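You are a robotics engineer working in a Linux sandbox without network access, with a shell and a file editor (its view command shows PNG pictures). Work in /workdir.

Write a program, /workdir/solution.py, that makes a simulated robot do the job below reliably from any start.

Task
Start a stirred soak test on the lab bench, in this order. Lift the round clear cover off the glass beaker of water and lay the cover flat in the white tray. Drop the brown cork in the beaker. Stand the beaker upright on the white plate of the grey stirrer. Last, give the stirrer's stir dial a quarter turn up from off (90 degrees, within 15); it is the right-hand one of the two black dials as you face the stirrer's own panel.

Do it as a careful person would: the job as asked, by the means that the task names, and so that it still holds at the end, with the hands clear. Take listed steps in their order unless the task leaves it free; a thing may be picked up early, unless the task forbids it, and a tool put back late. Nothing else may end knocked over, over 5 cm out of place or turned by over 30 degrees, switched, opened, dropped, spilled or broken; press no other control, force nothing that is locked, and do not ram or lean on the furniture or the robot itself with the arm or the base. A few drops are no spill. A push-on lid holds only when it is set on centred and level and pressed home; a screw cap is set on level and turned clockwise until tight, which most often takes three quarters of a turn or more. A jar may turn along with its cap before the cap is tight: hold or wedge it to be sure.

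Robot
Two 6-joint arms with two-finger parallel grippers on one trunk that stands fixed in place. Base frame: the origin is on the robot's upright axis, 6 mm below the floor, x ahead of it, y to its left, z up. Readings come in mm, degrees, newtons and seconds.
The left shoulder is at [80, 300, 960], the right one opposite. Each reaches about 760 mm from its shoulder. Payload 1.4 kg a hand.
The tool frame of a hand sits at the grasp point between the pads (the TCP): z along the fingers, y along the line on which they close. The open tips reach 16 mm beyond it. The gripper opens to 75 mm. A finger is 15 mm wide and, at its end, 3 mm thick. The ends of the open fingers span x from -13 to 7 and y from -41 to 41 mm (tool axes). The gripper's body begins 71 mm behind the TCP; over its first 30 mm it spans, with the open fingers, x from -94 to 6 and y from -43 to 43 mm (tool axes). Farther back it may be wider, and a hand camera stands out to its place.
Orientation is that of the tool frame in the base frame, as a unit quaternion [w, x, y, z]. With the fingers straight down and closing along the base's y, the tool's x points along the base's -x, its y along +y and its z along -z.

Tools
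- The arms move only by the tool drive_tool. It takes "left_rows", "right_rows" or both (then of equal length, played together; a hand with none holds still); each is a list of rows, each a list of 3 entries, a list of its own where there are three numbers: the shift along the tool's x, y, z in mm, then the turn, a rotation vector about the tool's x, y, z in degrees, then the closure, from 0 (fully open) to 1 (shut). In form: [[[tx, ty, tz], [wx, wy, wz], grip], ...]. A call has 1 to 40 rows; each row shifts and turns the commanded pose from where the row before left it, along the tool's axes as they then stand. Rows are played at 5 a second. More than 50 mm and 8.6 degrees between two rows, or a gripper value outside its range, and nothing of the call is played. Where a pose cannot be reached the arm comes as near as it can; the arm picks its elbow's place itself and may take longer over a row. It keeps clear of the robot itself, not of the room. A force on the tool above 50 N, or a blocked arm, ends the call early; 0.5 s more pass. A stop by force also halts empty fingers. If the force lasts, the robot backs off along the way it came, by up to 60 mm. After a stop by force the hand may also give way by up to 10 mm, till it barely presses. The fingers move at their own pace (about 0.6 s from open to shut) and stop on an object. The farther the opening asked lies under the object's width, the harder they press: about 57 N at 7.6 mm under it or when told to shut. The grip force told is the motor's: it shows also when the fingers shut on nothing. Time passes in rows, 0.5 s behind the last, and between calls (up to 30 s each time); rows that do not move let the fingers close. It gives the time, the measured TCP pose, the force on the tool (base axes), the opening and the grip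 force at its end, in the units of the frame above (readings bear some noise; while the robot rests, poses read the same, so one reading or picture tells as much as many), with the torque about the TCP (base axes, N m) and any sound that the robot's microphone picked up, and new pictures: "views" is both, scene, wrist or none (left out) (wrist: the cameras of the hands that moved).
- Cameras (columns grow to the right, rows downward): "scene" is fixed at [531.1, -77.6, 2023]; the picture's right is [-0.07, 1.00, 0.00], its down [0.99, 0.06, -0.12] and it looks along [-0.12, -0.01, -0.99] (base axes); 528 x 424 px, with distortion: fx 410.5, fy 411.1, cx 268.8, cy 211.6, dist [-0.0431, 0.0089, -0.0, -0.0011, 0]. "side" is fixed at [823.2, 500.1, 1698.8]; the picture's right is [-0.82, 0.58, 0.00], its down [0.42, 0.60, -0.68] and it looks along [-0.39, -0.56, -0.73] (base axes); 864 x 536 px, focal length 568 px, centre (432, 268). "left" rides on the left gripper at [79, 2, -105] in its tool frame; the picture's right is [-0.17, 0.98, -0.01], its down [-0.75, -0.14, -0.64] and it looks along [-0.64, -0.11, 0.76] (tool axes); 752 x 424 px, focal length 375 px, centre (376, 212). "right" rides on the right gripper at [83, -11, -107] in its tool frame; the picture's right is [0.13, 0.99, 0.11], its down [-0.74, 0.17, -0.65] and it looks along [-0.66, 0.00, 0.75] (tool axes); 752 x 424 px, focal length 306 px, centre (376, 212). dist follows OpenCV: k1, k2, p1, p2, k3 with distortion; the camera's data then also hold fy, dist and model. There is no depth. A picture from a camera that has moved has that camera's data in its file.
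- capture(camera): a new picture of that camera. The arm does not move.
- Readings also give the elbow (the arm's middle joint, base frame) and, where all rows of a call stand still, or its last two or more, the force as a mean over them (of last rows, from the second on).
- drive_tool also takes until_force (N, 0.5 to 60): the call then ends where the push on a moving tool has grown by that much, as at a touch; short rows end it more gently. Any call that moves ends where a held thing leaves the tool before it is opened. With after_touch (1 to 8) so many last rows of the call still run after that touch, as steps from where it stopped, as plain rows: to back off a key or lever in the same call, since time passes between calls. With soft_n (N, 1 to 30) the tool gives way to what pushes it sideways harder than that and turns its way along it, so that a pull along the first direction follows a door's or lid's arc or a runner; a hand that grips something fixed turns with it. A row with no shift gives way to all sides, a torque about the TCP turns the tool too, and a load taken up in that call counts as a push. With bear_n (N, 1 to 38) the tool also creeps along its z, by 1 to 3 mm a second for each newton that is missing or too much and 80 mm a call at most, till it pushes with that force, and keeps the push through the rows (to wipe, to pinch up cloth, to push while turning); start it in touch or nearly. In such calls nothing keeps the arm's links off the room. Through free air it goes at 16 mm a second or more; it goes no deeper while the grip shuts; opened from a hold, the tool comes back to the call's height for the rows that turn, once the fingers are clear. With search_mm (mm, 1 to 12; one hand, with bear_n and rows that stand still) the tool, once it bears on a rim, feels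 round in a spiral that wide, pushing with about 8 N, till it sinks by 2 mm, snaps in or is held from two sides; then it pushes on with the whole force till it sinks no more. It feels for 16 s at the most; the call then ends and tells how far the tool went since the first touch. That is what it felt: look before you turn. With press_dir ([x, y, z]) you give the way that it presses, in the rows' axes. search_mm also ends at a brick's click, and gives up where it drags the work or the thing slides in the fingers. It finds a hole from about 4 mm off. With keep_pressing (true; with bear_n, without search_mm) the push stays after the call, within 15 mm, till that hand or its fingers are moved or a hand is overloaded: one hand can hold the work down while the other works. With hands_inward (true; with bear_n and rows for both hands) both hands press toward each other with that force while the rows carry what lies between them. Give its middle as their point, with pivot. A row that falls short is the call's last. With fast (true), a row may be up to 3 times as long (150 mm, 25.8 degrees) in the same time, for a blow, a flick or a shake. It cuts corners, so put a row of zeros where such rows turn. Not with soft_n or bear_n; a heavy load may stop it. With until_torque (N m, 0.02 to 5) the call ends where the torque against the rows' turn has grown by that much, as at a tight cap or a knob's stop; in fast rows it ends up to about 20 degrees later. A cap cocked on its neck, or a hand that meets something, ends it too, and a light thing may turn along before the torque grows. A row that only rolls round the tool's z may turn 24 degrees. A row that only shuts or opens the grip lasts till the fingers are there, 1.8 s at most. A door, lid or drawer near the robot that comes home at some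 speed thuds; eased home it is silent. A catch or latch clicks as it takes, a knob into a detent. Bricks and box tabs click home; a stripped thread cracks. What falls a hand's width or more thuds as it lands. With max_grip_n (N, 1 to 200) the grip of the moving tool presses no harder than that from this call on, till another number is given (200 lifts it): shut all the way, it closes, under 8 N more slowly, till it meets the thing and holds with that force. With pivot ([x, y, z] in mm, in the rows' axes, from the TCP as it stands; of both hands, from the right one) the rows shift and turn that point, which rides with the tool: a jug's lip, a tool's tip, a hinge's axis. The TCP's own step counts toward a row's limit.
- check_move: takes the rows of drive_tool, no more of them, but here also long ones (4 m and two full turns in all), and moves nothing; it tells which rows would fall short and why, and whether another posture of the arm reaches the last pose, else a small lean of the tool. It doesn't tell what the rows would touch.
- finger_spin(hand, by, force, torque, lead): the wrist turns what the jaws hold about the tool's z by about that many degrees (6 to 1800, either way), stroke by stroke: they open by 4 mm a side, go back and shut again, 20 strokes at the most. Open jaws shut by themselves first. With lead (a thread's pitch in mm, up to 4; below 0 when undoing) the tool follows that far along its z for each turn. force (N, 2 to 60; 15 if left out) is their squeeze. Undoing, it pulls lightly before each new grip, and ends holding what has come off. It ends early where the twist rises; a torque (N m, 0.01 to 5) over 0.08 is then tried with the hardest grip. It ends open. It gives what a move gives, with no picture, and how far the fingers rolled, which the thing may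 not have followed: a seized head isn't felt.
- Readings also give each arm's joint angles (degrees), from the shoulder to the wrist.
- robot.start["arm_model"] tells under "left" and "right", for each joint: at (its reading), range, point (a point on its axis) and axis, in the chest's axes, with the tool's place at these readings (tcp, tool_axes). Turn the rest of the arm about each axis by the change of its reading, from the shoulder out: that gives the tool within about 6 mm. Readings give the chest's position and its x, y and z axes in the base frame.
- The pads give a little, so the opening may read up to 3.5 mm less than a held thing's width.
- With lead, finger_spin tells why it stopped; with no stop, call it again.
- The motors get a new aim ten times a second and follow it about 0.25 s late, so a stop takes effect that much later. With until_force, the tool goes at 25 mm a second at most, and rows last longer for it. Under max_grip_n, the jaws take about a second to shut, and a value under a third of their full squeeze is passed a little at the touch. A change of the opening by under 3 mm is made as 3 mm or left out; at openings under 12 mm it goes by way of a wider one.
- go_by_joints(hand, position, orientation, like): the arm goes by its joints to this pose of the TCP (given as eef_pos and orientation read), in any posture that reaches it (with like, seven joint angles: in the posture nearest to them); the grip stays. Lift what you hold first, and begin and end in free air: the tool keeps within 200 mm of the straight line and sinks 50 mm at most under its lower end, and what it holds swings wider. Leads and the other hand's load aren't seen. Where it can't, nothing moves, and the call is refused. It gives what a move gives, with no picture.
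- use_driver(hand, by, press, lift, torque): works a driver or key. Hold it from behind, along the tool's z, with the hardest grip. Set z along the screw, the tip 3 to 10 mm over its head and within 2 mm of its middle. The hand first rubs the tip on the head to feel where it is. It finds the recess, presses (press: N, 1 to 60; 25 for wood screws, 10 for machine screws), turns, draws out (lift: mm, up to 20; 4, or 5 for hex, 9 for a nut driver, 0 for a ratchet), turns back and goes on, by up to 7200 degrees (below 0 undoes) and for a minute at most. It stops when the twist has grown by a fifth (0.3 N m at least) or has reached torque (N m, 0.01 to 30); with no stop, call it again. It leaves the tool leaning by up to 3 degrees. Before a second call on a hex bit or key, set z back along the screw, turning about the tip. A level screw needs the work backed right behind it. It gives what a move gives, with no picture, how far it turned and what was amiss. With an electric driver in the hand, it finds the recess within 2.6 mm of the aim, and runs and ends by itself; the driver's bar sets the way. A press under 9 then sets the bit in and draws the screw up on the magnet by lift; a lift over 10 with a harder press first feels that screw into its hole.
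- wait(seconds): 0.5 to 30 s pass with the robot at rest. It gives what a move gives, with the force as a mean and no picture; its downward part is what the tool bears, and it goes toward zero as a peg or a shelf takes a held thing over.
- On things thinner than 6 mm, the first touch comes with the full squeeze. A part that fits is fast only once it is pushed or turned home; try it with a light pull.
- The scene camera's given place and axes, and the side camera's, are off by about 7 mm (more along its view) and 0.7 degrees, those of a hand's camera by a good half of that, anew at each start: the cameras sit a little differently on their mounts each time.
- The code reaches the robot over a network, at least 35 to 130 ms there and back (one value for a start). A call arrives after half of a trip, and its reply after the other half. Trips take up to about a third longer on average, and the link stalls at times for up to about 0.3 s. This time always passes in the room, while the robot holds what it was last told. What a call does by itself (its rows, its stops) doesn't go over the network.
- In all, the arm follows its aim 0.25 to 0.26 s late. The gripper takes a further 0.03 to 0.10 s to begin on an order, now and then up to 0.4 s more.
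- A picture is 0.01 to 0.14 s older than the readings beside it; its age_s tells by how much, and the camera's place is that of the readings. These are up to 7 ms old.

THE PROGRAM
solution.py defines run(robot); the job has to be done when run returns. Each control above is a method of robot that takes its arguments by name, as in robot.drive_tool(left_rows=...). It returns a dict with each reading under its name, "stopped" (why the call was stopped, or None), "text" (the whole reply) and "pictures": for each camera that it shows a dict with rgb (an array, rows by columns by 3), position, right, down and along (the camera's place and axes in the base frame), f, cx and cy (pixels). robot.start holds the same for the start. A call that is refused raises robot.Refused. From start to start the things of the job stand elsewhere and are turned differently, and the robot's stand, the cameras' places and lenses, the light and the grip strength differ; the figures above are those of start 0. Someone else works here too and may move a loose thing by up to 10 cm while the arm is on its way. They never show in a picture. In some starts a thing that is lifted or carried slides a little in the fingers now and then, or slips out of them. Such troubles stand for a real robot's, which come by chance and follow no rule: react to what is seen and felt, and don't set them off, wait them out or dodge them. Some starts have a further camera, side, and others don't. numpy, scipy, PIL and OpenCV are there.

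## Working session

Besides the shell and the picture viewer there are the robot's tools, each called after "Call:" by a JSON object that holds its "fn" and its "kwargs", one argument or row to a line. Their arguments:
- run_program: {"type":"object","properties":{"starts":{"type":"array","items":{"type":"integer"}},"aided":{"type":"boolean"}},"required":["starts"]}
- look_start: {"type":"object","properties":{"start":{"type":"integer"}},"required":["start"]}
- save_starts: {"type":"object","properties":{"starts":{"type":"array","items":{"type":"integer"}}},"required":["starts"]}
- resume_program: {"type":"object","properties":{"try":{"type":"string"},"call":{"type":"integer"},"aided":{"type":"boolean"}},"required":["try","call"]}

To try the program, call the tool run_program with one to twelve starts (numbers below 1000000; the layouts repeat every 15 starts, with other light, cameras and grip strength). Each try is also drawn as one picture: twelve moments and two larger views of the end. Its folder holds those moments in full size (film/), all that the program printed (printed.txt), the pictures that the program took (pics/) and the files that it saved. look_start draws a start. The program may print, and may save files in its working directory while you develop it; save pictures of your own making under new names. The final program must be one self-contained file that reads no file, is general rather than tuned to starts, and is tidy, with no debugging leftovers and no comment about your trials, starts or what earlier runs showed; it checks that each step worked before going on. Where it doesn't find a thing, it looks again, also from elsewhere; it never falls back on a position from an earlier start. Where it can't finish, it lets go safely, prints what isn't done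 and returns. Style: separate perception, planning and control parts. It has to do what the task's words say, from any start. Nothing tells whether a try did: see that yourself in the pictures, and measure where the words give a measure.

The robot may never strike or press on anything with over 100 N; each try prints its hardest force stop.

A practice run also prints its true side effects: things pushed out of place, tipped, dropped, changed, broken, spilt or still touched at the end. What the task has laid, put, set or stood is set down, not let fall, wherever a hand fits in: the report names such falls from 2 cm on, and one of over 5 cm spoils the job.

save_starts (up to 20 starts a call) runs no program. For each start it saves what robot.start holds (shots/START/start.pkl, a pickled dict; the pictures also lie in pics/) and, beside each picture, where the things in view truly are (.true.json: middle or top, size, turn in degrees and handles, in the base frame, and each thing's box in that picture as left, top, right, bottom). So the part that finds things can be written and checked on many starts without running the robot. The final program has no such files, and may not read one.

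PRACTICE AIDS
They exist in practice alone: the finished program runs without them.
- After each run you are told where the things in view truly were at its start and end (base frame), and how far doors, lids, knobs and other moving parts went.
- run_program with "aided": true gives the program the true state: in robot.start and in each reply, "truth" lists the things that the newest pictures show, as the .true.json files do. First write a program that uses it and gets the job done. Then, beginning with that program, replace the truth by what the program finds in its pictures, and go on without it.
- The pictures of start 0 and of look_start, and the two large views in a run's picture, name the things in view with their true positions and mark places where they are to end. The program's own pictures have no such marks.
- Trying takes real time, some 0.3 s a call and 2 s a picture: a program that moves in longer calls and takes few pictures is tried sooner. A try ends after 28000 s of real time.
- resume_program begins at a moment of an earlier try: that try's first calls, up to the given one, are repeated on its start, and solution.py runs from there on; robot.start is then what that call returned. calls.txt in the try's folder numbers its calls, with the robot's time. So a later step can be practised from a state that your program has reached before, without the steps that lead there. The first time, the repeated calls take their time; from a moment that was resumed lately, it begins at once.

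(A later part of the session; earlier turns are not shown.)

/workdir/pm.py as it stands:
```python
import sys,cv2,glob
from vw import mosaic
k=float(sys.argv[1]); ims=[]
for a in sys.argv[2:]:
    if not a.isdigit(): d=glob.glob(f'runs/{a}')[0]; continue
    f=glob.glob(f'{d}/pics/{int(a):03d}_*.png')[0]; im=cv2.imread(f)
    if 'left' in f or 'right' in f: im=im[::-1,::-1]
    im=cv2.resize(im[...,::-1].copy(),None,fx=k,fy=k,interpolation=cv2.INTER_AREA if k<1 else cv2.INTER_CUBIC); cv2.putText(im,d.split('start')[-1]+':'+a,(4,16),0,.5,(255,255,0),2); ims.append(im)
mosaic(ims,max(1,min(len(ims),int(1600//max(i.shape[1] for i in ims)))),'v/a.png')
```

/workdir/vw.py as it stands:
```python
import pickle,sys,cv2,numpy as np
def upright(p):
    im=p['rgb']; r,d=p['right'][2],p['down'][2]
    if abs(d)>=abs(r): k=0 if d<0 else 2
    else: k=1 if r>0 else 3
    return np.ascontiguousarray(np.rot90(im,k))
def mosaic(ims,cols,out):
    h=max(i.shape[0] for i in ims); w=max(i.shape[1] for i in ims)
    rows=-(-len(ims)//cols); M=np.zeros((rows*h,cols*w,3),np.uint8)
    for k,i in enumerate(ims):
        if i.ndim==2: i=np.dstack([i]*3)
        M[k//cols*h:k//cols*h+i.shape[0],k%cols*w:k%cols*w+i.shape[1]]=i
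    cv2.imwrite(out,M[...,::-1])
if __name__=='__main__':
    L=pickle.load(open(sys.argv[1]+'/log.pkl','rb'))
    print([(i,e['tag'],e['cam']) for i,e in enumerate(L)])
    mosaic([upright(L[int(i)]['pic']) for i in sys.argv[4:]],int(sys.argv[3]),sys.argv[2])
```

View /workdir/v/a.png

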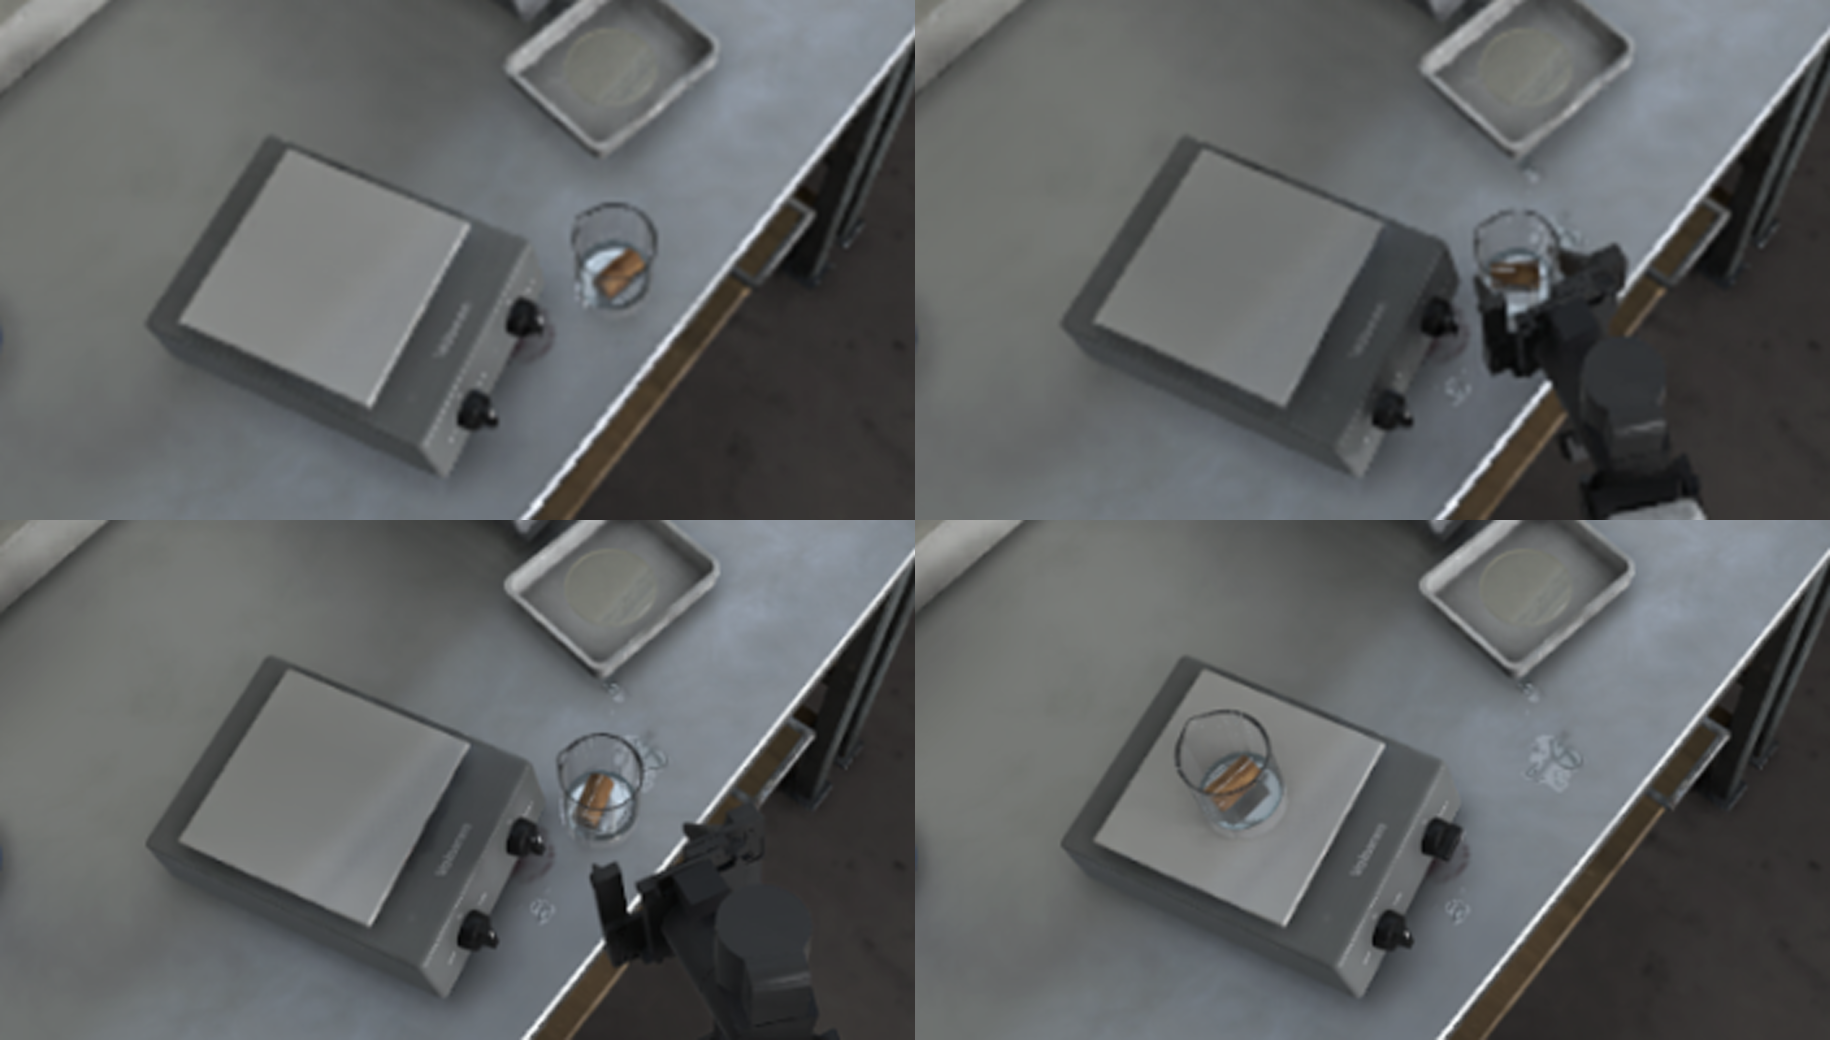

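```bash
cd /workdir; ls runs/057_start206/pics | grep png | tr '\n' ' '; grep capture runs/057_start206/calls.txt | awk '{printf "%s(%s) ", $1, $2}'
```

```text
000_left.png 000_right.png 000_scene.png 000_side.png 009_scene.png 010_side.png 011_scene.png 012_side.png 013_left.png 014_right.png 017_right.png 021_right.png 023_right.png 031_right.png 033_right.png 041_right.png 046_left.png 050_left.png 053_left.png 067_left.png 070_left.png 081_scene.png 082_side.png 083_right.png 087_right.png 089_right.png 097_right.png 103_right.png 105_right.png 109_right.png 116_right.png 122_left.png 125_left.png 126_scene.png 127_side.png 132_left.png 138_left.png 147_scene.png 148_side.png 149_left.png 150_right.png 154_left.png 156_left.png 157_scene.png 158_side.png 163_left.png 170_left.png 175_left.png 182_scene.png 183_side.png 184_left.png 185_right.png 189_left.png 190_scene.png 191_side.png 193_left.png 194_scene.png 195_side.png 202_left.png 207_left.png 216_scene.png 217_side.png 218_left.png 219_right.png 223_left.png 224_scene.png 225_side.png 227_left.png 234_left.png 239_left.png 242_left.png 244_left.png 250_left.png 256_right.png 258_right.png 259_right.png 268_right.png 7(11.3) 8(11.5) 9(12.8) 10(13.1) 11(13.4) 12(13.9) 14(41.3) 17(49.1) 19(52.0) 25(60.3) 27(63.6) 33(75.6) 37(86.3) 40(91.4) 42(94.1) 53(108.3) 55(114.7) 64(137.9) 65(138.1) 66(138.4) 69(151.1) 71(154.3) 78(162.3) 83(169.7) 85(171.3) 88(184.4) 94(195.5) 99(213.9) 101(217.4) 102(218.2) 103(218.4) 108(227.7) 113(234.8) 121(253.5) 122(253.7) 123(254.0) 124(254.4) 127(290.2) 129(293.5) 130(294.4) 131(294.7) 136(304.5) 142(313.9) 147(323.6) 153(337.0) 154(337.2) 155(337.5) 156(338.0) 159(375.1) 160(375.9) 161(376.2) 163(382.9) 164(383.8) 165(384.1) 172(395.6) 177(403.1) 185(421.1) 186(421.3) 187(421.7)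 188(422.1) 191(459.2) 192(460.1) 193(460.4) 195(467.4) 202(475.2) 207(482.5) 209(488.1) 211(498.9) 217(512.0) 222(527.7) 224(530.0) 225(530.4) 233(546.5) 
```

```bash
cd /workdir && cat src/e_plan.py
```

```text
# ======================================================================================================
# Planning: grasps, and ways to them that keep clear of things
# ======================================================================================================

HOME = np.array([0.0, -25.0, 88.0, 82.0, 90.0, 0.0])
CLUTTER_HEIGHT, TRAVEL_HEIGHT, HOVER = 180.0, 240.0, 25.0
TOUCH = 1000.0
PINCH_OPENING, LAY_OPENING, CORK_OPENING, DIAL_OPENING = 26.0, 16.0, 64.0, 26.0
CORK_FINGERS = hand_balls(CORK_OPENING)[0][:16]

# On its way to the poses, the hand halts at each of the stops to look.
Plan = namedtuple("Plan", "cost hand stops poses")


class Setback(Exception):
    """A step didn't go as planned."""


def posture(world, hand, pose):
    """Motor angles for a pose, short of the joints' limits and of a straight elbow; None if there are none."""
    angles, limits = world.motor_angles(hand, pose), world.kinematics[hand].limits
    if angles is None or np.any(angles < limits[:, 0] + 3) or np.any(angles > limits[:, 1] - 3) or angles[2] < 30:
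        return None
    return angles


def azimuth(world, hand, point):
    return bearing(point - world.kinematics[hand].base)


def strain(world, hand, point):
    """The cost of having to reach a far point later on."""
    return max(norm(FLAT * (point - world.kinematics[hand].base)) - 620, 0) / 2


def hulls(world):
    """Convex bodies that wrap the robot's trunk and the things, each with its name."""
    yield "trunk", SHOULDER_BOARD
    for name in world.things():
        if name == "tray":
            length, width, height = world.belief[name][3:]
            inner, outer = oblong(length, width), oblong(length + 2 * TRAY_RIM, width + 2 * TRAY_RIM)
            for side in range(4):
                wall = np.array([inner[side - 1], outer[side - 1], outer[side], inner[side]])
                yield name, Solid(wall, wall + height * UP).placed(world.pose(name))
        elif name == "stirrer":
            yield from zip(["stirrer"] * 6 + ["dial"], world.solids(name))
        else:
            yield name, world.solids(name)[0]


def clearance(points, centres, radii):
    """How far each point is from the nearest of some balls."""
    return np.min(np.linalg.norm(points[:, None] - centres, axis=2) - radii, axis=1)


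class Surroundings:
    """What an arm and its load have to keep clear of. The other arm waits at home."""

    def __init__(self, world, hand, opening=None, ignored=()):
        self.world, self.hand = world, hand
        self.opening = world.opening[hand] if opening is None else opening
        solids = [(world.holder.get(name) == hand, solid) for name, solid in hulls(world) if name not in ignored]
        self.planes = [solid.planes for held, solid in solids if not held]
        self.load = world.tool(hand).local(np.vstack([np.zeros((0, 3))] + [solid.points[::4] for held, solid in solids if held]))
        self.load_axis = world.hold(hand).R[:, 2]
        self.most_tilt = max(20, self.tilt(world.tool(hand)) + 10) if world.load(hand) == "beaker" else 180
        other, = set(HANDS) - {hand}
        self.other_arm = arm_balls(world, other, HOME, FULL_OPENING)

    def tilt(self, tool):
        """How far from upright the load is at a pose of the tool."""
        return np.degrees(np.arccos(np.clip(tool.R[2] @ self.load_axis, -1, 1)))

    def cost(self, angles, least_margin=2.0):
        """Nothing for a posture with room to spare, and over TOUCH for one that touches something or tips the beaker."""
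        world = self.world
        centres, radii = arm_balls(world, self.hand, angles, self.opening)
        tool = world.tool(self.hand, angles)
        centres, radii = np.vstack([centres, tool(self.load)]), np.r_[radii, np.zeros(len(self.load))]
        to_arms = clearance(centres, *self.other_arm) - 20
        to_arms[WRIST_ON] = np.minimum(to_arms, clearance(centres, centres[UPPER_ARM], radii[UPPER_ARM]))[WRIST_ON]
        gaps = np.array([(centres @ normals.T - offsets).max(1) for normals, offsets in self.planes] + [to_arms]) - radii
        margins = np.clip(0.2 * (TIP_REACH - tool.local(centres)[:, 2]), least_margin, 25)
        cost = 60 * np.sum(np.maximum(1 - gaps / margins, 0).max(1) ** 2)
        cost += TOUCH * (gaps.min() < 0 or self.tilt(tool) > self.most_tilt)
        if world.clutter is not None:
            beside = sample(world.clutter, TopView.cells(centres)[None])[0]
            gap = np.min(np.maximum(beside, centres[:, 2] - world.level() - CLUTTER_HEIGHT) - radii)
            cost += 0.5 * max(25 - gap, 0)
        return cost


def choose(world, plans, task, opening=None, ignored=()):
    """The cheapest plan that is in reach and touches nothing, counting its tightest pass."""
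    surroundings = {hand: Surroundings(world, hand, opening, ignored) for hand in HANDS}
    chosen = Plan(np.inf, None, None, None)
    for plan in sorted(plans, key=lambda plan: plan.cost):
        if plan.cost >= chosen.cost:
            break
        poses = plan.poses + plan.stops
        postures = list(takewhile(lambda angles: angles is not None, (posture(world, plan.hand, pose) for pose in poses)))
        if len(postures) == len(poses):
            tightest = max(surroundings[plan.hand].cost(angles) for angles in postures)
            cost = plan.cost + tightest + max(0.0, 50 - min(angles[2] for angles in postures))
            if tightest < TOUCH and cost < chosen.cost:
                chosen = plan._replace(cost=cost)
    if chosen.hand is None:
        raise Setback(f"no hand has the reach and the room to {task}")
    return chosen


def sweep(kinematics, waypoints, stride=25.0, swing=5.5):
    """Postures along straight lines in joint space, no farther apart at the tool than a stride and a swing."""
    path = []
    for start, end in zip(waypoints, waypoints[1:]):
        poses = [kinematics.forward(angles) for angles in np.linspace(start, end, 5)]
        steps = [a.inverse() @ b for a, b in zip(poses, poses[1:])]
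        count = 1 + int(4 * max(max(norm(step.p) / stride, norm(spin_of(step.R)) / swing) for step in steps))
        path.extend(np.linspace(start, end, count + 1)[1:])
    return path


def raised(world, hand, angles, height):
    """A list of the posture, if any, that holds the tool as these angles do but no lower than a height."""
    tool = world.tool(hand, angles)
    lift, inward = max(height - tool.p[2], 0) * UP, -heading(azimuth(world, hand, tool.p))
    options = [posture(world, hand, tool + (lift + back * inward)) for back in range(0, 200, 20)]
    return [option for option in options if option is not None][:1]


def route(world, hand, goal):
    """Postures that lead to a goal: directly, at the height of the higher end, or by a detour above the bench."""
    start, surroundings = world.angles[hand], Surroundings(world, hand)
    heights = max(world.tool(hand, end).p[2] for end in (start, goal)), world.level() + TRAVEL_HEIGHT
    ascents, descents = ([[]] + [raised(world, hand, end, height) for height in heights] for end in (start, goal))
    paths = [sweep(world.kinematics[hand], [start, *sum(detour, []), goal]) for detour in product(ascents, ([], [HOME]), descents)]
    least, chosen = np.inf, None
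    for path in sorted(paths, key=len):
        if len(path) >= least:
            break
        costs = [1 + surroundings.cost(angles, 25.0) for angles in path]
        if max(costs[2:], default=0) < TOUCH and sum(costs) < least:
            least, chosen = sum(costs), path
    if chosen is None:
        raise Setback(f"the {hand} arm has no clear way")
    return chosen


def line(world, hand, poses, stride):
    """Postures that take the tool along straight lines through poses."""
    path, poses = [], [world.tool(hand), *poses]
    for start, end in zip(poses, poses[1:]):
        count = 1 + int(max(norm(end.p - start.p) / stride, norm(spin_of(start.R.T @ end.R)) / 4))
        path += [world.motor_angles(hand, start.toward(end, share)) for share in np.linspace(0, 1, count + 1)[1:]]
    if any(angles is None for angles in path):
        raise Setback(f"the {hand} arm can't reach along a line")
    return path


def plan_vantage(world, point, hands=HANDS, distance=330.0):
    """A pose above the bench from which a hand's camera sees a point, past the fingers."""
    plans = []
    for hand, pitch, away, swerve in product(hands, range(80, 20, -5), (0, 40, 80, 140, 200), (0, 20, -20)):
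        axes = tool_axes(azimuth(world, hand, point) + swerve, pitch)
        sight = spin(LEFT * -22)[:, 2] * (distance + away)
        pose = Pose(point - axes @ (world.lens(hand).p + sight), axes)
        if pose.p[2] > world.level() + 150 and norm(FLAT * (pose.p - world.kinematics[hand].base)) > 190:
            plans.append(Plan((80 - pitch) / 2 + away / 8 + abs(swerve) / 3, hand, [pose], [pose + -30 * UP]))
    return choose(world, plans, "look at the bench", FULL_OPENING)


def plan_retreat(world, hand):
    """A short way up for a hand with a load; for an empty one, back from whatever it is at."""
    tool = world.tool(hand)
    ways = [(0, 30), (20, 30)] if world.load(hand) else [(60, 10), (45, 25), (25, 45), (0, 50)]
    plans = [Plan(10 * rank, hand, [], [tool.advanced(-back) + up * UP]) for rank, (back, up) in enumerate(ways)]
    return choose(world, plans, "draw back")


def plan_pinch(world):
    """Pinch the cover's overhang between level fingers, and lift it."""
    cover, scale = world.pose("cover"), world.scale("cover")
    middle = world.pose("beaker").p * FLAT + (cover.p[2] + COVER_THICKNESS * scale / 2 + 0.5) * UP
    standoff, plans = BEAKER_RADIUS * world.scale("beaker") + 2.0 + TIP_REACH, []
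    for hand, swerve, pitch, roll in product(HANDS, range(-60, 61, 10), (0, 3, 6, 9, 12), (90, -90)):
        pinch = Pose(middle, tool_axes(azimuth(world, hand, middle) + swerve, pitch, roll)).advanced(-standoff)
        bite = COVER_RADIUS * scale - norm(FLAT * (pinch.advanced(TIP_REACH).p - cover.p))
        cost = abs(swerve) / 4 + 2 * pitch + strain(world, hand, world.middle("tray")) + 10 * max(6 - bite, 0)
        plans.append(Plan(cost, hand, [pinch.advanced(-45) + 55 * UP, pinch.advanced(-25)], [pinch, pinch + 40 * UP]))
    return choose(world, plans, "pinch the cover", PINCH_OPENING, ("cover", "beaker"))


def plan_lay(world):
    """Bring the cover's far edge to the tray's floor, lower its near edge on a finger, and slip away."""
    hand, floor, plans = world.holder["cover"], world.middle("tray"), []
    radius, held = COVER_RADIUS * world.scale("cover"), world.tool(hand).local(world.solids("cover")[0].points)
    for swerve, roll, pitch in product(range(-50, 51, 10), (90, -90), (22, 26, 30)):
        yaw = azimuth(world, hand, floor) + swerve
        axes = tool_axes(yaw, pitch, roll)
        rim = held @ axes.T
        middle = rim.mean(0) * FLAT + rim[:, 2].min() * UP - radius * (1 - np.cos(np.radians(pitch))) * heading(yaw)
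        touch = Pose(floor - middle, axes)
        tip = touch([0, -np.sign(axes[2, 1]) * LAY_OPENING / 2, TIP_REACH])
        for steeper, height in ((20, 10), (20, 16), (10, 22)):
            drop = max(tip[2] - floor[2] - height, 0)
            lowered = touch.swung(steeper * heading(yaw + 90), tip) + -drop * (UP + 0.25 * heading(yaw))
            cost = abs(swerve) / 4 + pitch + height + abs(roll - np.sign(world.tool(hand).R[2, 1]) * 90)
            plans.append(Plan(cost, hand, [touch + 70 * UP], [touch, lowered, lowered.advanced(-40)]))
    return choose(world, plans, "lay the cover in the tray", LAY_OPENING, ("cover",))


def fingers_above(pose, height):
    """A pose, raised if need be till the fingers, opened for the cork, are above a height."""
    return pose + max(height - pose(CORK_FINGERS)[:, 2].min(), 0) * UP


def plan_cork_grasp(world):
    """Take the cork, best by its ends or its sides, with the fingertips just above the bench."""
    cork, floor, plans = world.pose("cork"), world.level(world.holder["cork"]), []
    for hand, swerve, pitch, roll in product(HANDS, range(-90, 91, 6), range(5, 100, 5), (0, 12, -12)):
        axes = tool_axes(azimuth(world, hand, cork.p) + swerve, pitch, roll)
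        off_axis = np.degrees(np.arccos(min(abs(unit(FLAT * axes[:, 1]) @ cork.R[:, 2]), 1)))
        askew = min(off_axis, 90 - off_axis) / 35
        if askew < 1:
            grasp = fingers_above(Pose(cork.p - axes @ [-1.0, 0.0, 9.0], axes), floor + 3.0)
            stops = [grasp.advanced(-60) + 30 * UP, grasp.advanced(-28)]
            stops = [stop + max(floor + 20 - stop(world.lens(hand).p)[2], 0) * UP for stop in stops]
            cost = abs(pitch - 65) / 3 + abs(swerve) / 6 + abs(roll) + 40 * askew ** 2 + strain(world, hand, world.pose("beaker").p) / 2
            plans.append(Plan(cost, hand, stops, [grasp, grasp + 25 * UP, stops[0]]))
    return choose(world, plans, "take the cork", CORK_OPENING, ("cork",))


def plan_drop(world):
    """Hold the cork over the middle of the beaker's mouth, with the fingers free to open above the rim."""
    hand, mouth, plans = world.holder["cork"], world.seat("beaker").p, []
    for swerve, pitch, roll, gap in product((0, 15, -15), range(-10, 60, 5), (0, 45, -45), (12, 20, 30)):
        axes = tool_axes(azimuth(world, hand, mouth) + swerve, pitch, roll)
        release = fingers_above(Pose(mouth - axes @ world.hold(hand).p, axes), mouth[2] + gap)
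        away = release.advanced(-50) + 20 * UP
        cost = abs(swerve) / 3 + abs(pitch - 45) / 4 + abs(roll) / 3 + gap
        plans.append(Plan(cost, hand, [away], [release, release + 10 * UP, away]))
    return choose(world, plans, "hold the cork over the beaker", CORK_OPENING, ("cork",))


def stands(world, hand, hold, place, leeway):
    """Costs and poses of a hand that stand the beaker, held at a pose in the tool frame, at a place or a little short of it."""
    yaw = azimuth(world, hand, place)
    for swerve, nearer in product((0, 15, -15, 30, -30), range(0, leeway + 1, 8)):
        turn = spin(UP * (yaw + swerve - bearing(hold.R[1]) + 90))
        yield abs(swerve) / 4 + (nearer / 5) ** 2, Pose(place - nearer * heading(yaw), turn) @ hold.inverse()


def plan_beaker_grasp(world, place):
    """Grip the beaker from the side, best halfway up, such that the same hand can stand it at a place.

    The fingertips go past its axis as far as its width allows.
    """
    beaker, mouth, plans = world.pose("beaker"), world.seat("beaker").p, []
    depth = np.interp(FULL_OPENING - 2 * BEAKER_RADIUS * world.scale("beaker"), [-1.0, 0.5, 3.0], [-4.0, 3.0, 12.0])
    surroundings = {hand: Surroundings(world, hand, FULL_OPENING, ("beaker",)) for hand in HANDS}
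    for hand, swerve, pitch in product(HANDS, range(-40, 41, 10), range(1, 35, 3)):
        yaw, grasps = azimuth(world, hand, mouth) + swerve, []
        for higher in range(0, 31, 5):
            grasp = Pose(mouth + (higher - 44) * UP, tool_axes(yaw, pitch)).advanced(depth - TIP_REACH)
            angles, risk = posture(world, hand, grasp), (higher / 3.5) ** 2
            grasps.append((TOUCH if angles is None else risk + surroundings[hand].cost(angles), risk, grasp))
        tightness, risk, grasp = min(grasps)
        if tightness < TOUCH:
            stops = [Pose(mouth - 85 * heading(yaw) + 20 * UP, tool_axes(yaw, pitch + 12)), grasp.advanced(-22 - depth)]
            cost = abs(swerve) / 4 + abs(pitch - 28) / 4 + risk
            plans += [Plan(cost + more, hand, stops, [grasp, stand + HOVER * UP, stand, grasp + HOVER * UP])
                      for more, stand in stands(world, hand, grasp.inverse() @ beaker, place, 32)]
    return choose(world, plans, "carry the beaker", FULL_OPENING, ("beaker",))


def plan_lift(world, place):
    """Raise the beaker till it clears the height of a place, drawing it in if need be."""
    hand = world.holder["beaker"]
    lifted = world.tool(hand) + (place[2] + HOVER - world.pose("beaker").p[2]) * UP
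    inward = -heading(azimuth(world, hand, lifted.p))
    return choose(world, [Plan(back, hand, [], [lifted + back * inward]) for back in range(0, 200, 10)], "raise the beaker")


def plan_set_down(world, place):
    """Stand the beaker at a place: upright if the wrist allows, else leaning no more than it recovers from when let go."""
    hand, plans = world.holder["beaker"], []
    hold, radius = world.hold(hand), BEAKER_RADIUS * world.scale("beaker")
    for lean in range(-30, 31, 6):
        foot = hold.swung(lean * LEFT, hold.p).advanced(-radius * abs(np.sin(np.radians(lean))))
        plans += [Plan(cost + 25 * abs(lean), hand, [stand + HOVER * UP], [stand, stand.advanced(-70)])
                  for cost, stand in stands(world, hand, foot, place, 40)]
    return choose(world, plans, "set the beaker down", FULL_OPENING, ("beaker",))


def plan_strip(world, hand):
    """Swing the open fingers steeply down and back off the standing beaker, so that their drag presses it onto its foot."""
    tool, plans = world.tool(hand), []
    yaw = bearing(tool.R[:, 2])
    for radius, steps in product((260, 210, 160, 120), range(5, 13)):
        pivot = tool.p - radius * tool_axes(yaw, 26)[:, 2]
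        poses = [tool.swung(np.degrees(7 * step / radius) * heading(yaw + 90), pivot) for step in range(2, steps + 1)]
        plans.append(Plan(8 * (12 - steps) + (260 - radius) / 20, hand, [], poses))
    return choose(world, plans, "get the fingers off the beaker", FULL_OPENING, ("beaker",))


def can_carry(world, place):
    try:
        plan_beaker_grasp(world, place)
    except Setback:
        return False
    return True


def plan_relay(world):
    """A clear spot on the bench that the beaker can be carried to, and from there on to the plate."""
    beaker, plate = world.pose("beaker"), world.middle("plate")
    base = min((arm.base for arm in world.kinematics.values()), key=lambda point: norm(point - plate))
    spots = beaker.p + np.array(list(product(range(-160, 161, 20), range(-160, 161, 20), [0])))
    room = np.minimum(world.pose("edge").local(spots)[:, 0], sample(world.clutter, TopView.cells(spots)[None])[0])
    for name, solid in hulls(world):
        if name not in ("edge", "beaker"):
            room = np.minimum(room, solid.distance(spots + 20 * UP))
    costs = np.linalg.norm(spots - base, axis=1) + 0.3 * np.linalg.norm(spots - beaker.p, axis=1) - 2 * np.minimum(room, 80)
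    for spot in [spots[index] for index in np.argsort(costs) if room[index] > BEAKER_RADIUS + 18][:12]:
        afterward = copy.copy(world)
        afterward.belief = world.belief.shifted(world.belief.slots["beaker"][:3], spot - beaker.p)
        if can_carry(afterward, plate) and can_carry(world, spot):
            return spot
    raise Setback("no hand has the reach and the room to carry the beaker")


def plan_dial(world, angle):
    """Grip the stir dial's bar and swing the hand round the dial's axis until the dial stands at an angle."""
    dial, scale, plans = world.dial(), world.scale(), []
    turn = (world.belief["dial"][0] - angle) * dial.R[:, 2]
    for hand, flip, tilt in product(HANDS, (0, 180), range(-40, 51, 10)):
        axes = dial.R @ spin(UP * flip) @ spin(LEFT * (180 + tilt))
        corner = 7.5 * abs(np.sin(np.radians(tilt)))
        grasp = Pose(dial.advanced(KNOB_DEPTH * scale + 2.0 + corner).p, axes).advanced(-TIP_REACH)
        poses = [grasp.swung(share * turn, dial.p) for share in np.linspace(0, 1, 5)]
        stops = [grasp.advanced(-60) + 20 * UP, grasp.advanced(-25)]
        plans.append(Plan(abs(tilt) / 4 + strain(world, hand, dial.p) / 2, hand, stops, poses + [poses[-1].advanced(-50)]))
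    return choose(world, plans, "turn the stir dial", DIAL_OPENING, ("dial",))
```

```bash
cd /workdir && python3 pm.py 0.7 057_start206 97 103 105 132 138 163 170 202 207 234 239 242
```

```text
(no output)
```

View /workdir/v/a.png

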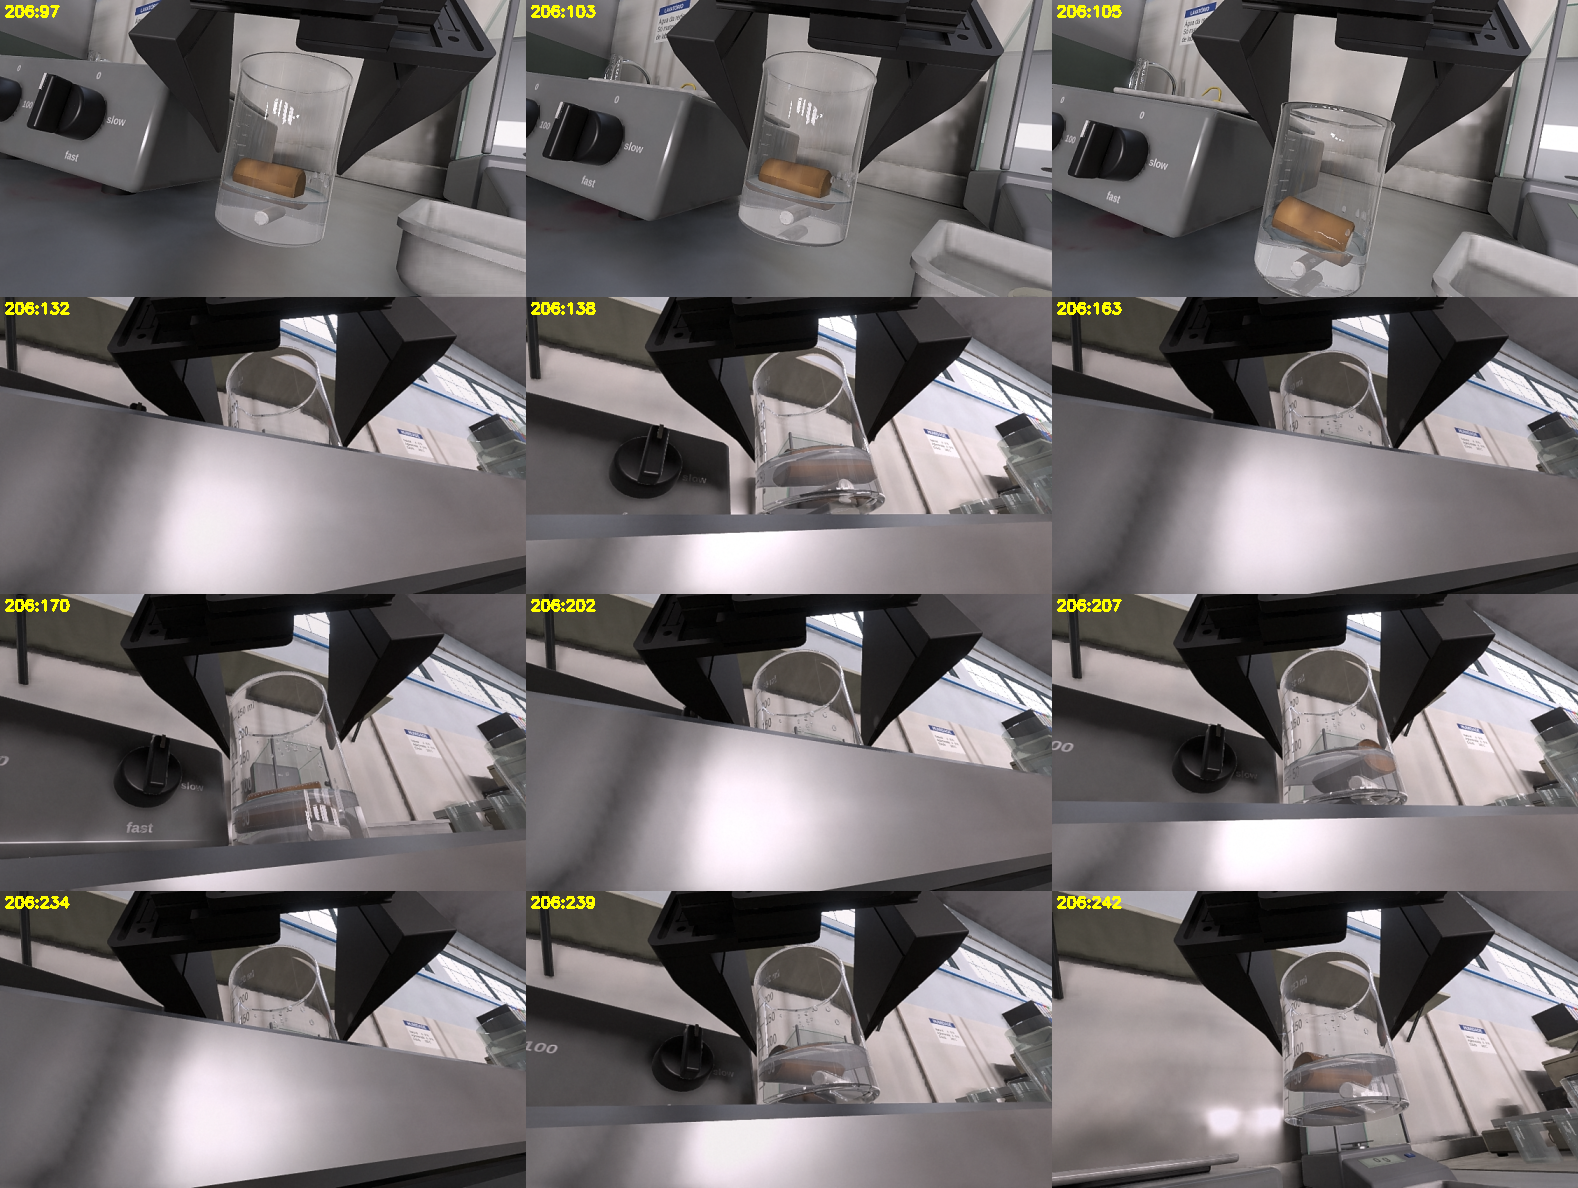

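```bash
cd /workdir && for f in runs/*/printed.txt; do n=$(grep -c Setback $f); if [ $n -gt 0 ]; then d=$(basename $(dirname $f)); s=${d##*start}; s=${s%%[^0-9]*}; echo "$d L$((s%15)): $(grep Setback $f | cut -c10-75 | sort | uniq -c | tr -s ' ' | tr '\n' ';' | cut -c1-260)"; fi; done | tail -50; cmp solution.py runs/057_start206/solution.py && cmp solution.py runs/056_start192/solution.py && echo same; grep -n -E "open\(|pickle|truth|imwrite|time\.sleep|debug|TODO|start [0-9]" solution.py
```

```text
006_start10 L10:  1 path>.Setback: the left hand didn't get to its place;
007_start0 L0:  1 path>.Setback: no hand has the reach and the room to pinch the cov;
007_start3 L3:  1 path>.Setback: the cork isn't where it was;
009_start0 L0:  1 path>.Setback: the stirrer isn't where it was;
009_start11 L11:  1 path>.Setback: the stirrer isn't where it was;
010_start20 L5:  1 the cover isn't where it was; 5 the right arm stopped short (out of reach);
011_start39 L9:  2 no hand has the reach and the room to take the cork; 1 the cork isn't in the beaker; 3 the fingers missed the cork;
011_start40 L10:  5 the cork is nowhere to be seen; 1 the cork isn't in the beaker;
012_start43 L13:  1 the left arm can't reach along a line;
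013_start51 L6:  1 no hand has the reach and the room to carry the beaker;
014_start101 L11:  5 the beaker is nowhere to be seen; 1 the left arm stopped short (stopped in row 7 (left hand): the held;
018_start62 L2:  5 the beaker is nowhere to be seen; 1 the cork isn't in the beaker; 1 the left arm stopped short (stopped in row 7 (left hand): the held; 1 the left arm stopped short (the held thing left the tool);
018_start64 L4:  5 the cork is nowhere to be seen; 1 the left arm stopped short (the held thing left the tool); 1 the right arm stopped short (the held thing left the tool);
018_start65 L5:  1 the beaker slid down in the fingers; 1 the cork isn't in the beaker; 1 the right arm stopped short (the held thing left the tool);
018_start67 L7:  1 the beaker slid down in the fingers; 1 the cork isn't in the beaker; 1 the left arm stopped short (the held thing left the tool);
018_start70 L10:  1 the cork isn't in the beaker; 1 the left arm stopped short (the held thing left the tool); 1 the right arm stopped short (the held thing left the tool);
018_start73 L13:  1 the cork isn't in the beaker; 1 the left arm stopped short (the held thing left the tool);
020_start62 L2:  1 the cork isn't in the beaker; 1 the left arm stopped short (the held thing left the tool);
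020_start64 L4:  1 the cork isn't in the beaker; 1 the left arm stopped short (the held thing left the tool);
021_start0 L0:  2 the beaker has left the fingers; 1 the right arm stopped short (stopped in row 5 (right hand): the he; 1 the right arm stopped short (stopped in row 6 (right hand): the he;
021_start11 L11:  1 the right arm stopped short (stopped in row 7 (right hand): the he;
023_start64 L4:  1 the cork isn't in the beaker;
024_start41 L11:  6 injected;
024_start62 L2:  6 injected;
024_start64 L4:  6 injected;
025_start143 L8:  1 the right arm stopped short (stopped in row 7 (right hand): the he;
025_start146 L11:  5 the beaker is nowhere to be seen; 1 the right arm stopped short (stopped in row 7 (right hand): the he;
031_start149 L14:  1 the right arm stopped short (stopped in row 5 (right hand): the he;
032_start162 L12:  5 the beaker is nowhere to be seen; 1 the beaker isn't where it was;
035_start162 L12:  5 the beaker is nowhere to be seen; 1 the beaker isn't where it was;
041_start174 L9:  5 the beaker is nowhere to be seen; 1 the beaker isn't where it was;
048_start174 L9:  1 no hand has the reach and the room to get the fingers off the beak; 4 the beaker sticks between the open fingers;
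054_start191 L11:  5 the beaker is nowhere to be seen; 1 the right arm stopped short (stopped in row 13 (right hand): the h;
057_start206 L11:  1 the beaker slid down in the fingers; 1 the left arm stopped short (stopped in row 10 (left hand): the hel; 1 the left arm stopped short (stopped in row 6 (left hand): the held;
same
```

```bash
cd /workdir && python3 - <<'P'
import cv2,glob,numpy as np
ims=[]
for d in sorted(glob.glob('runs/05[67]_start*')):
    im=cv2.imread(sorted(glob.glob(d+'/film/11_*.png'))[0])
    im=cv2.resize(im[:,70:570],(400,320),interpolation=cv2.INTER_AREA)
    cv2.putText(im,d[-3:],(4,18),0,.6,(0,255,255),2); ims.append(im)
cv2.imwrite('v/a.png',np.vstack([np.hstack(ims[i:i+5]) for i in (0,5,10)]))
P
```

```text
(no output)
```

View /workdir/v/a.png

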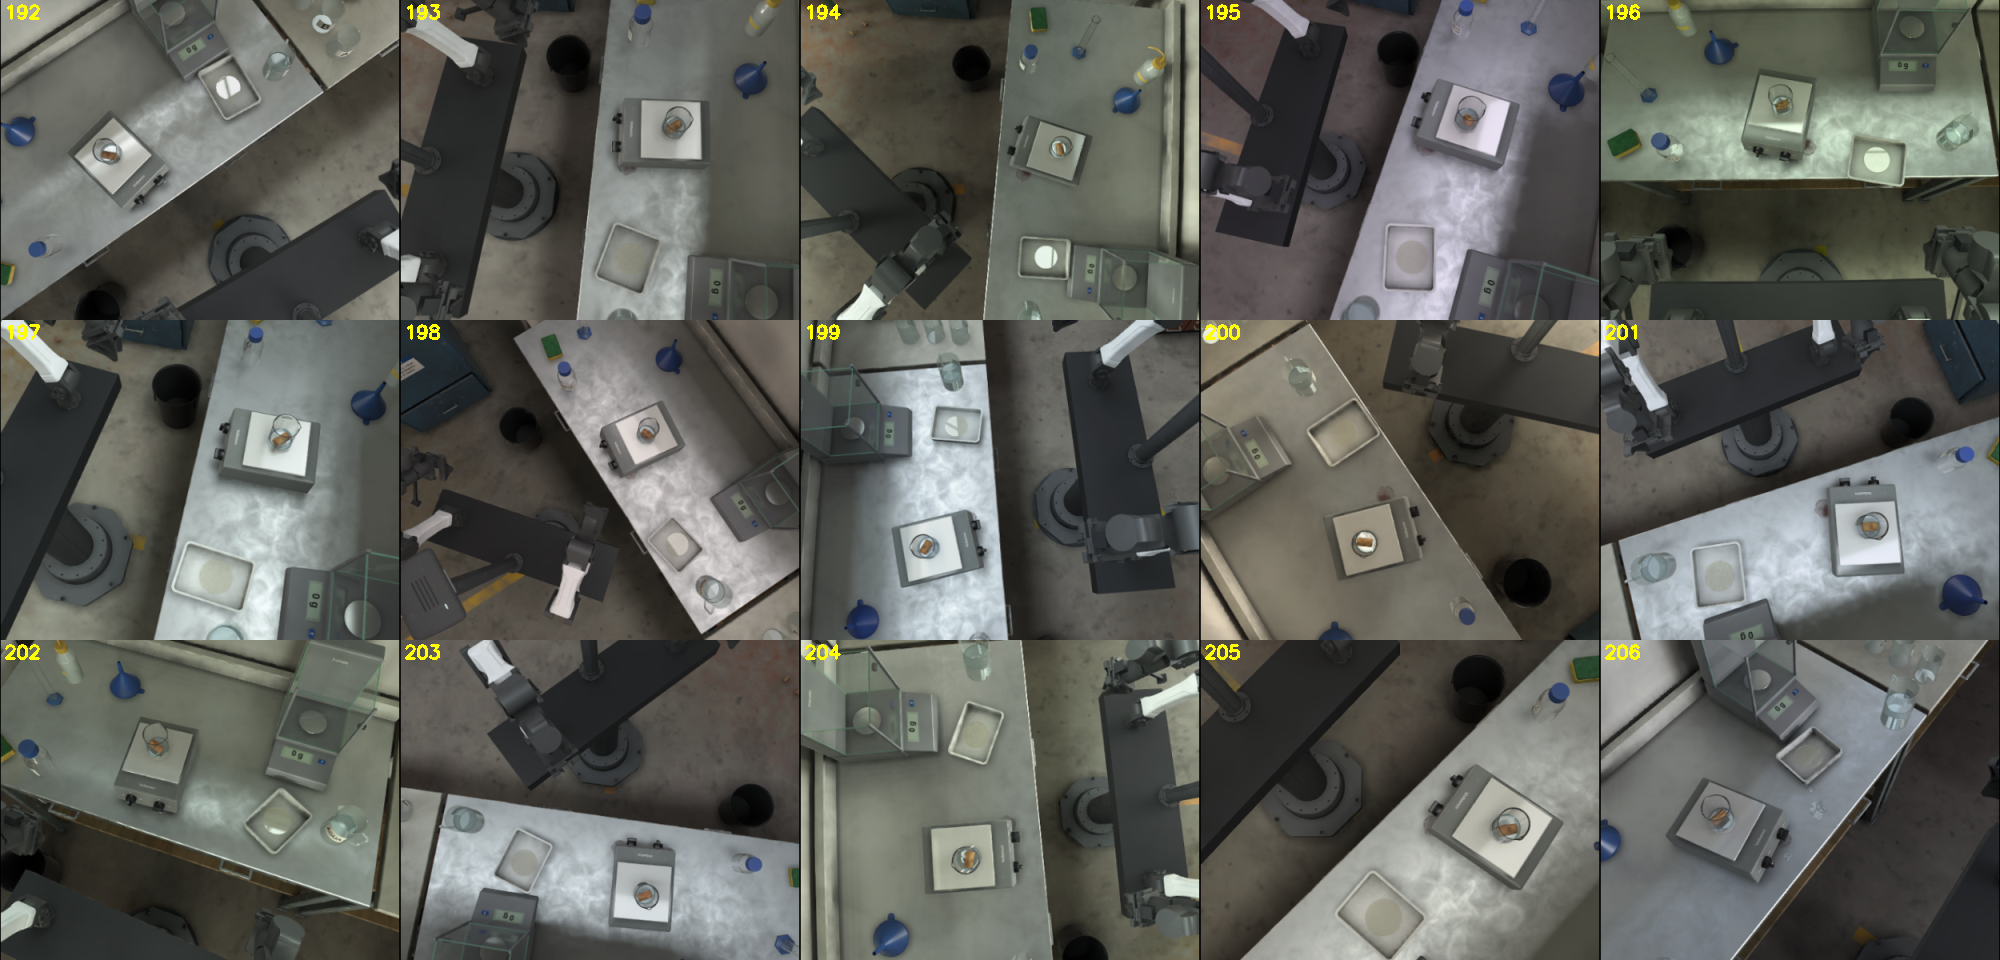

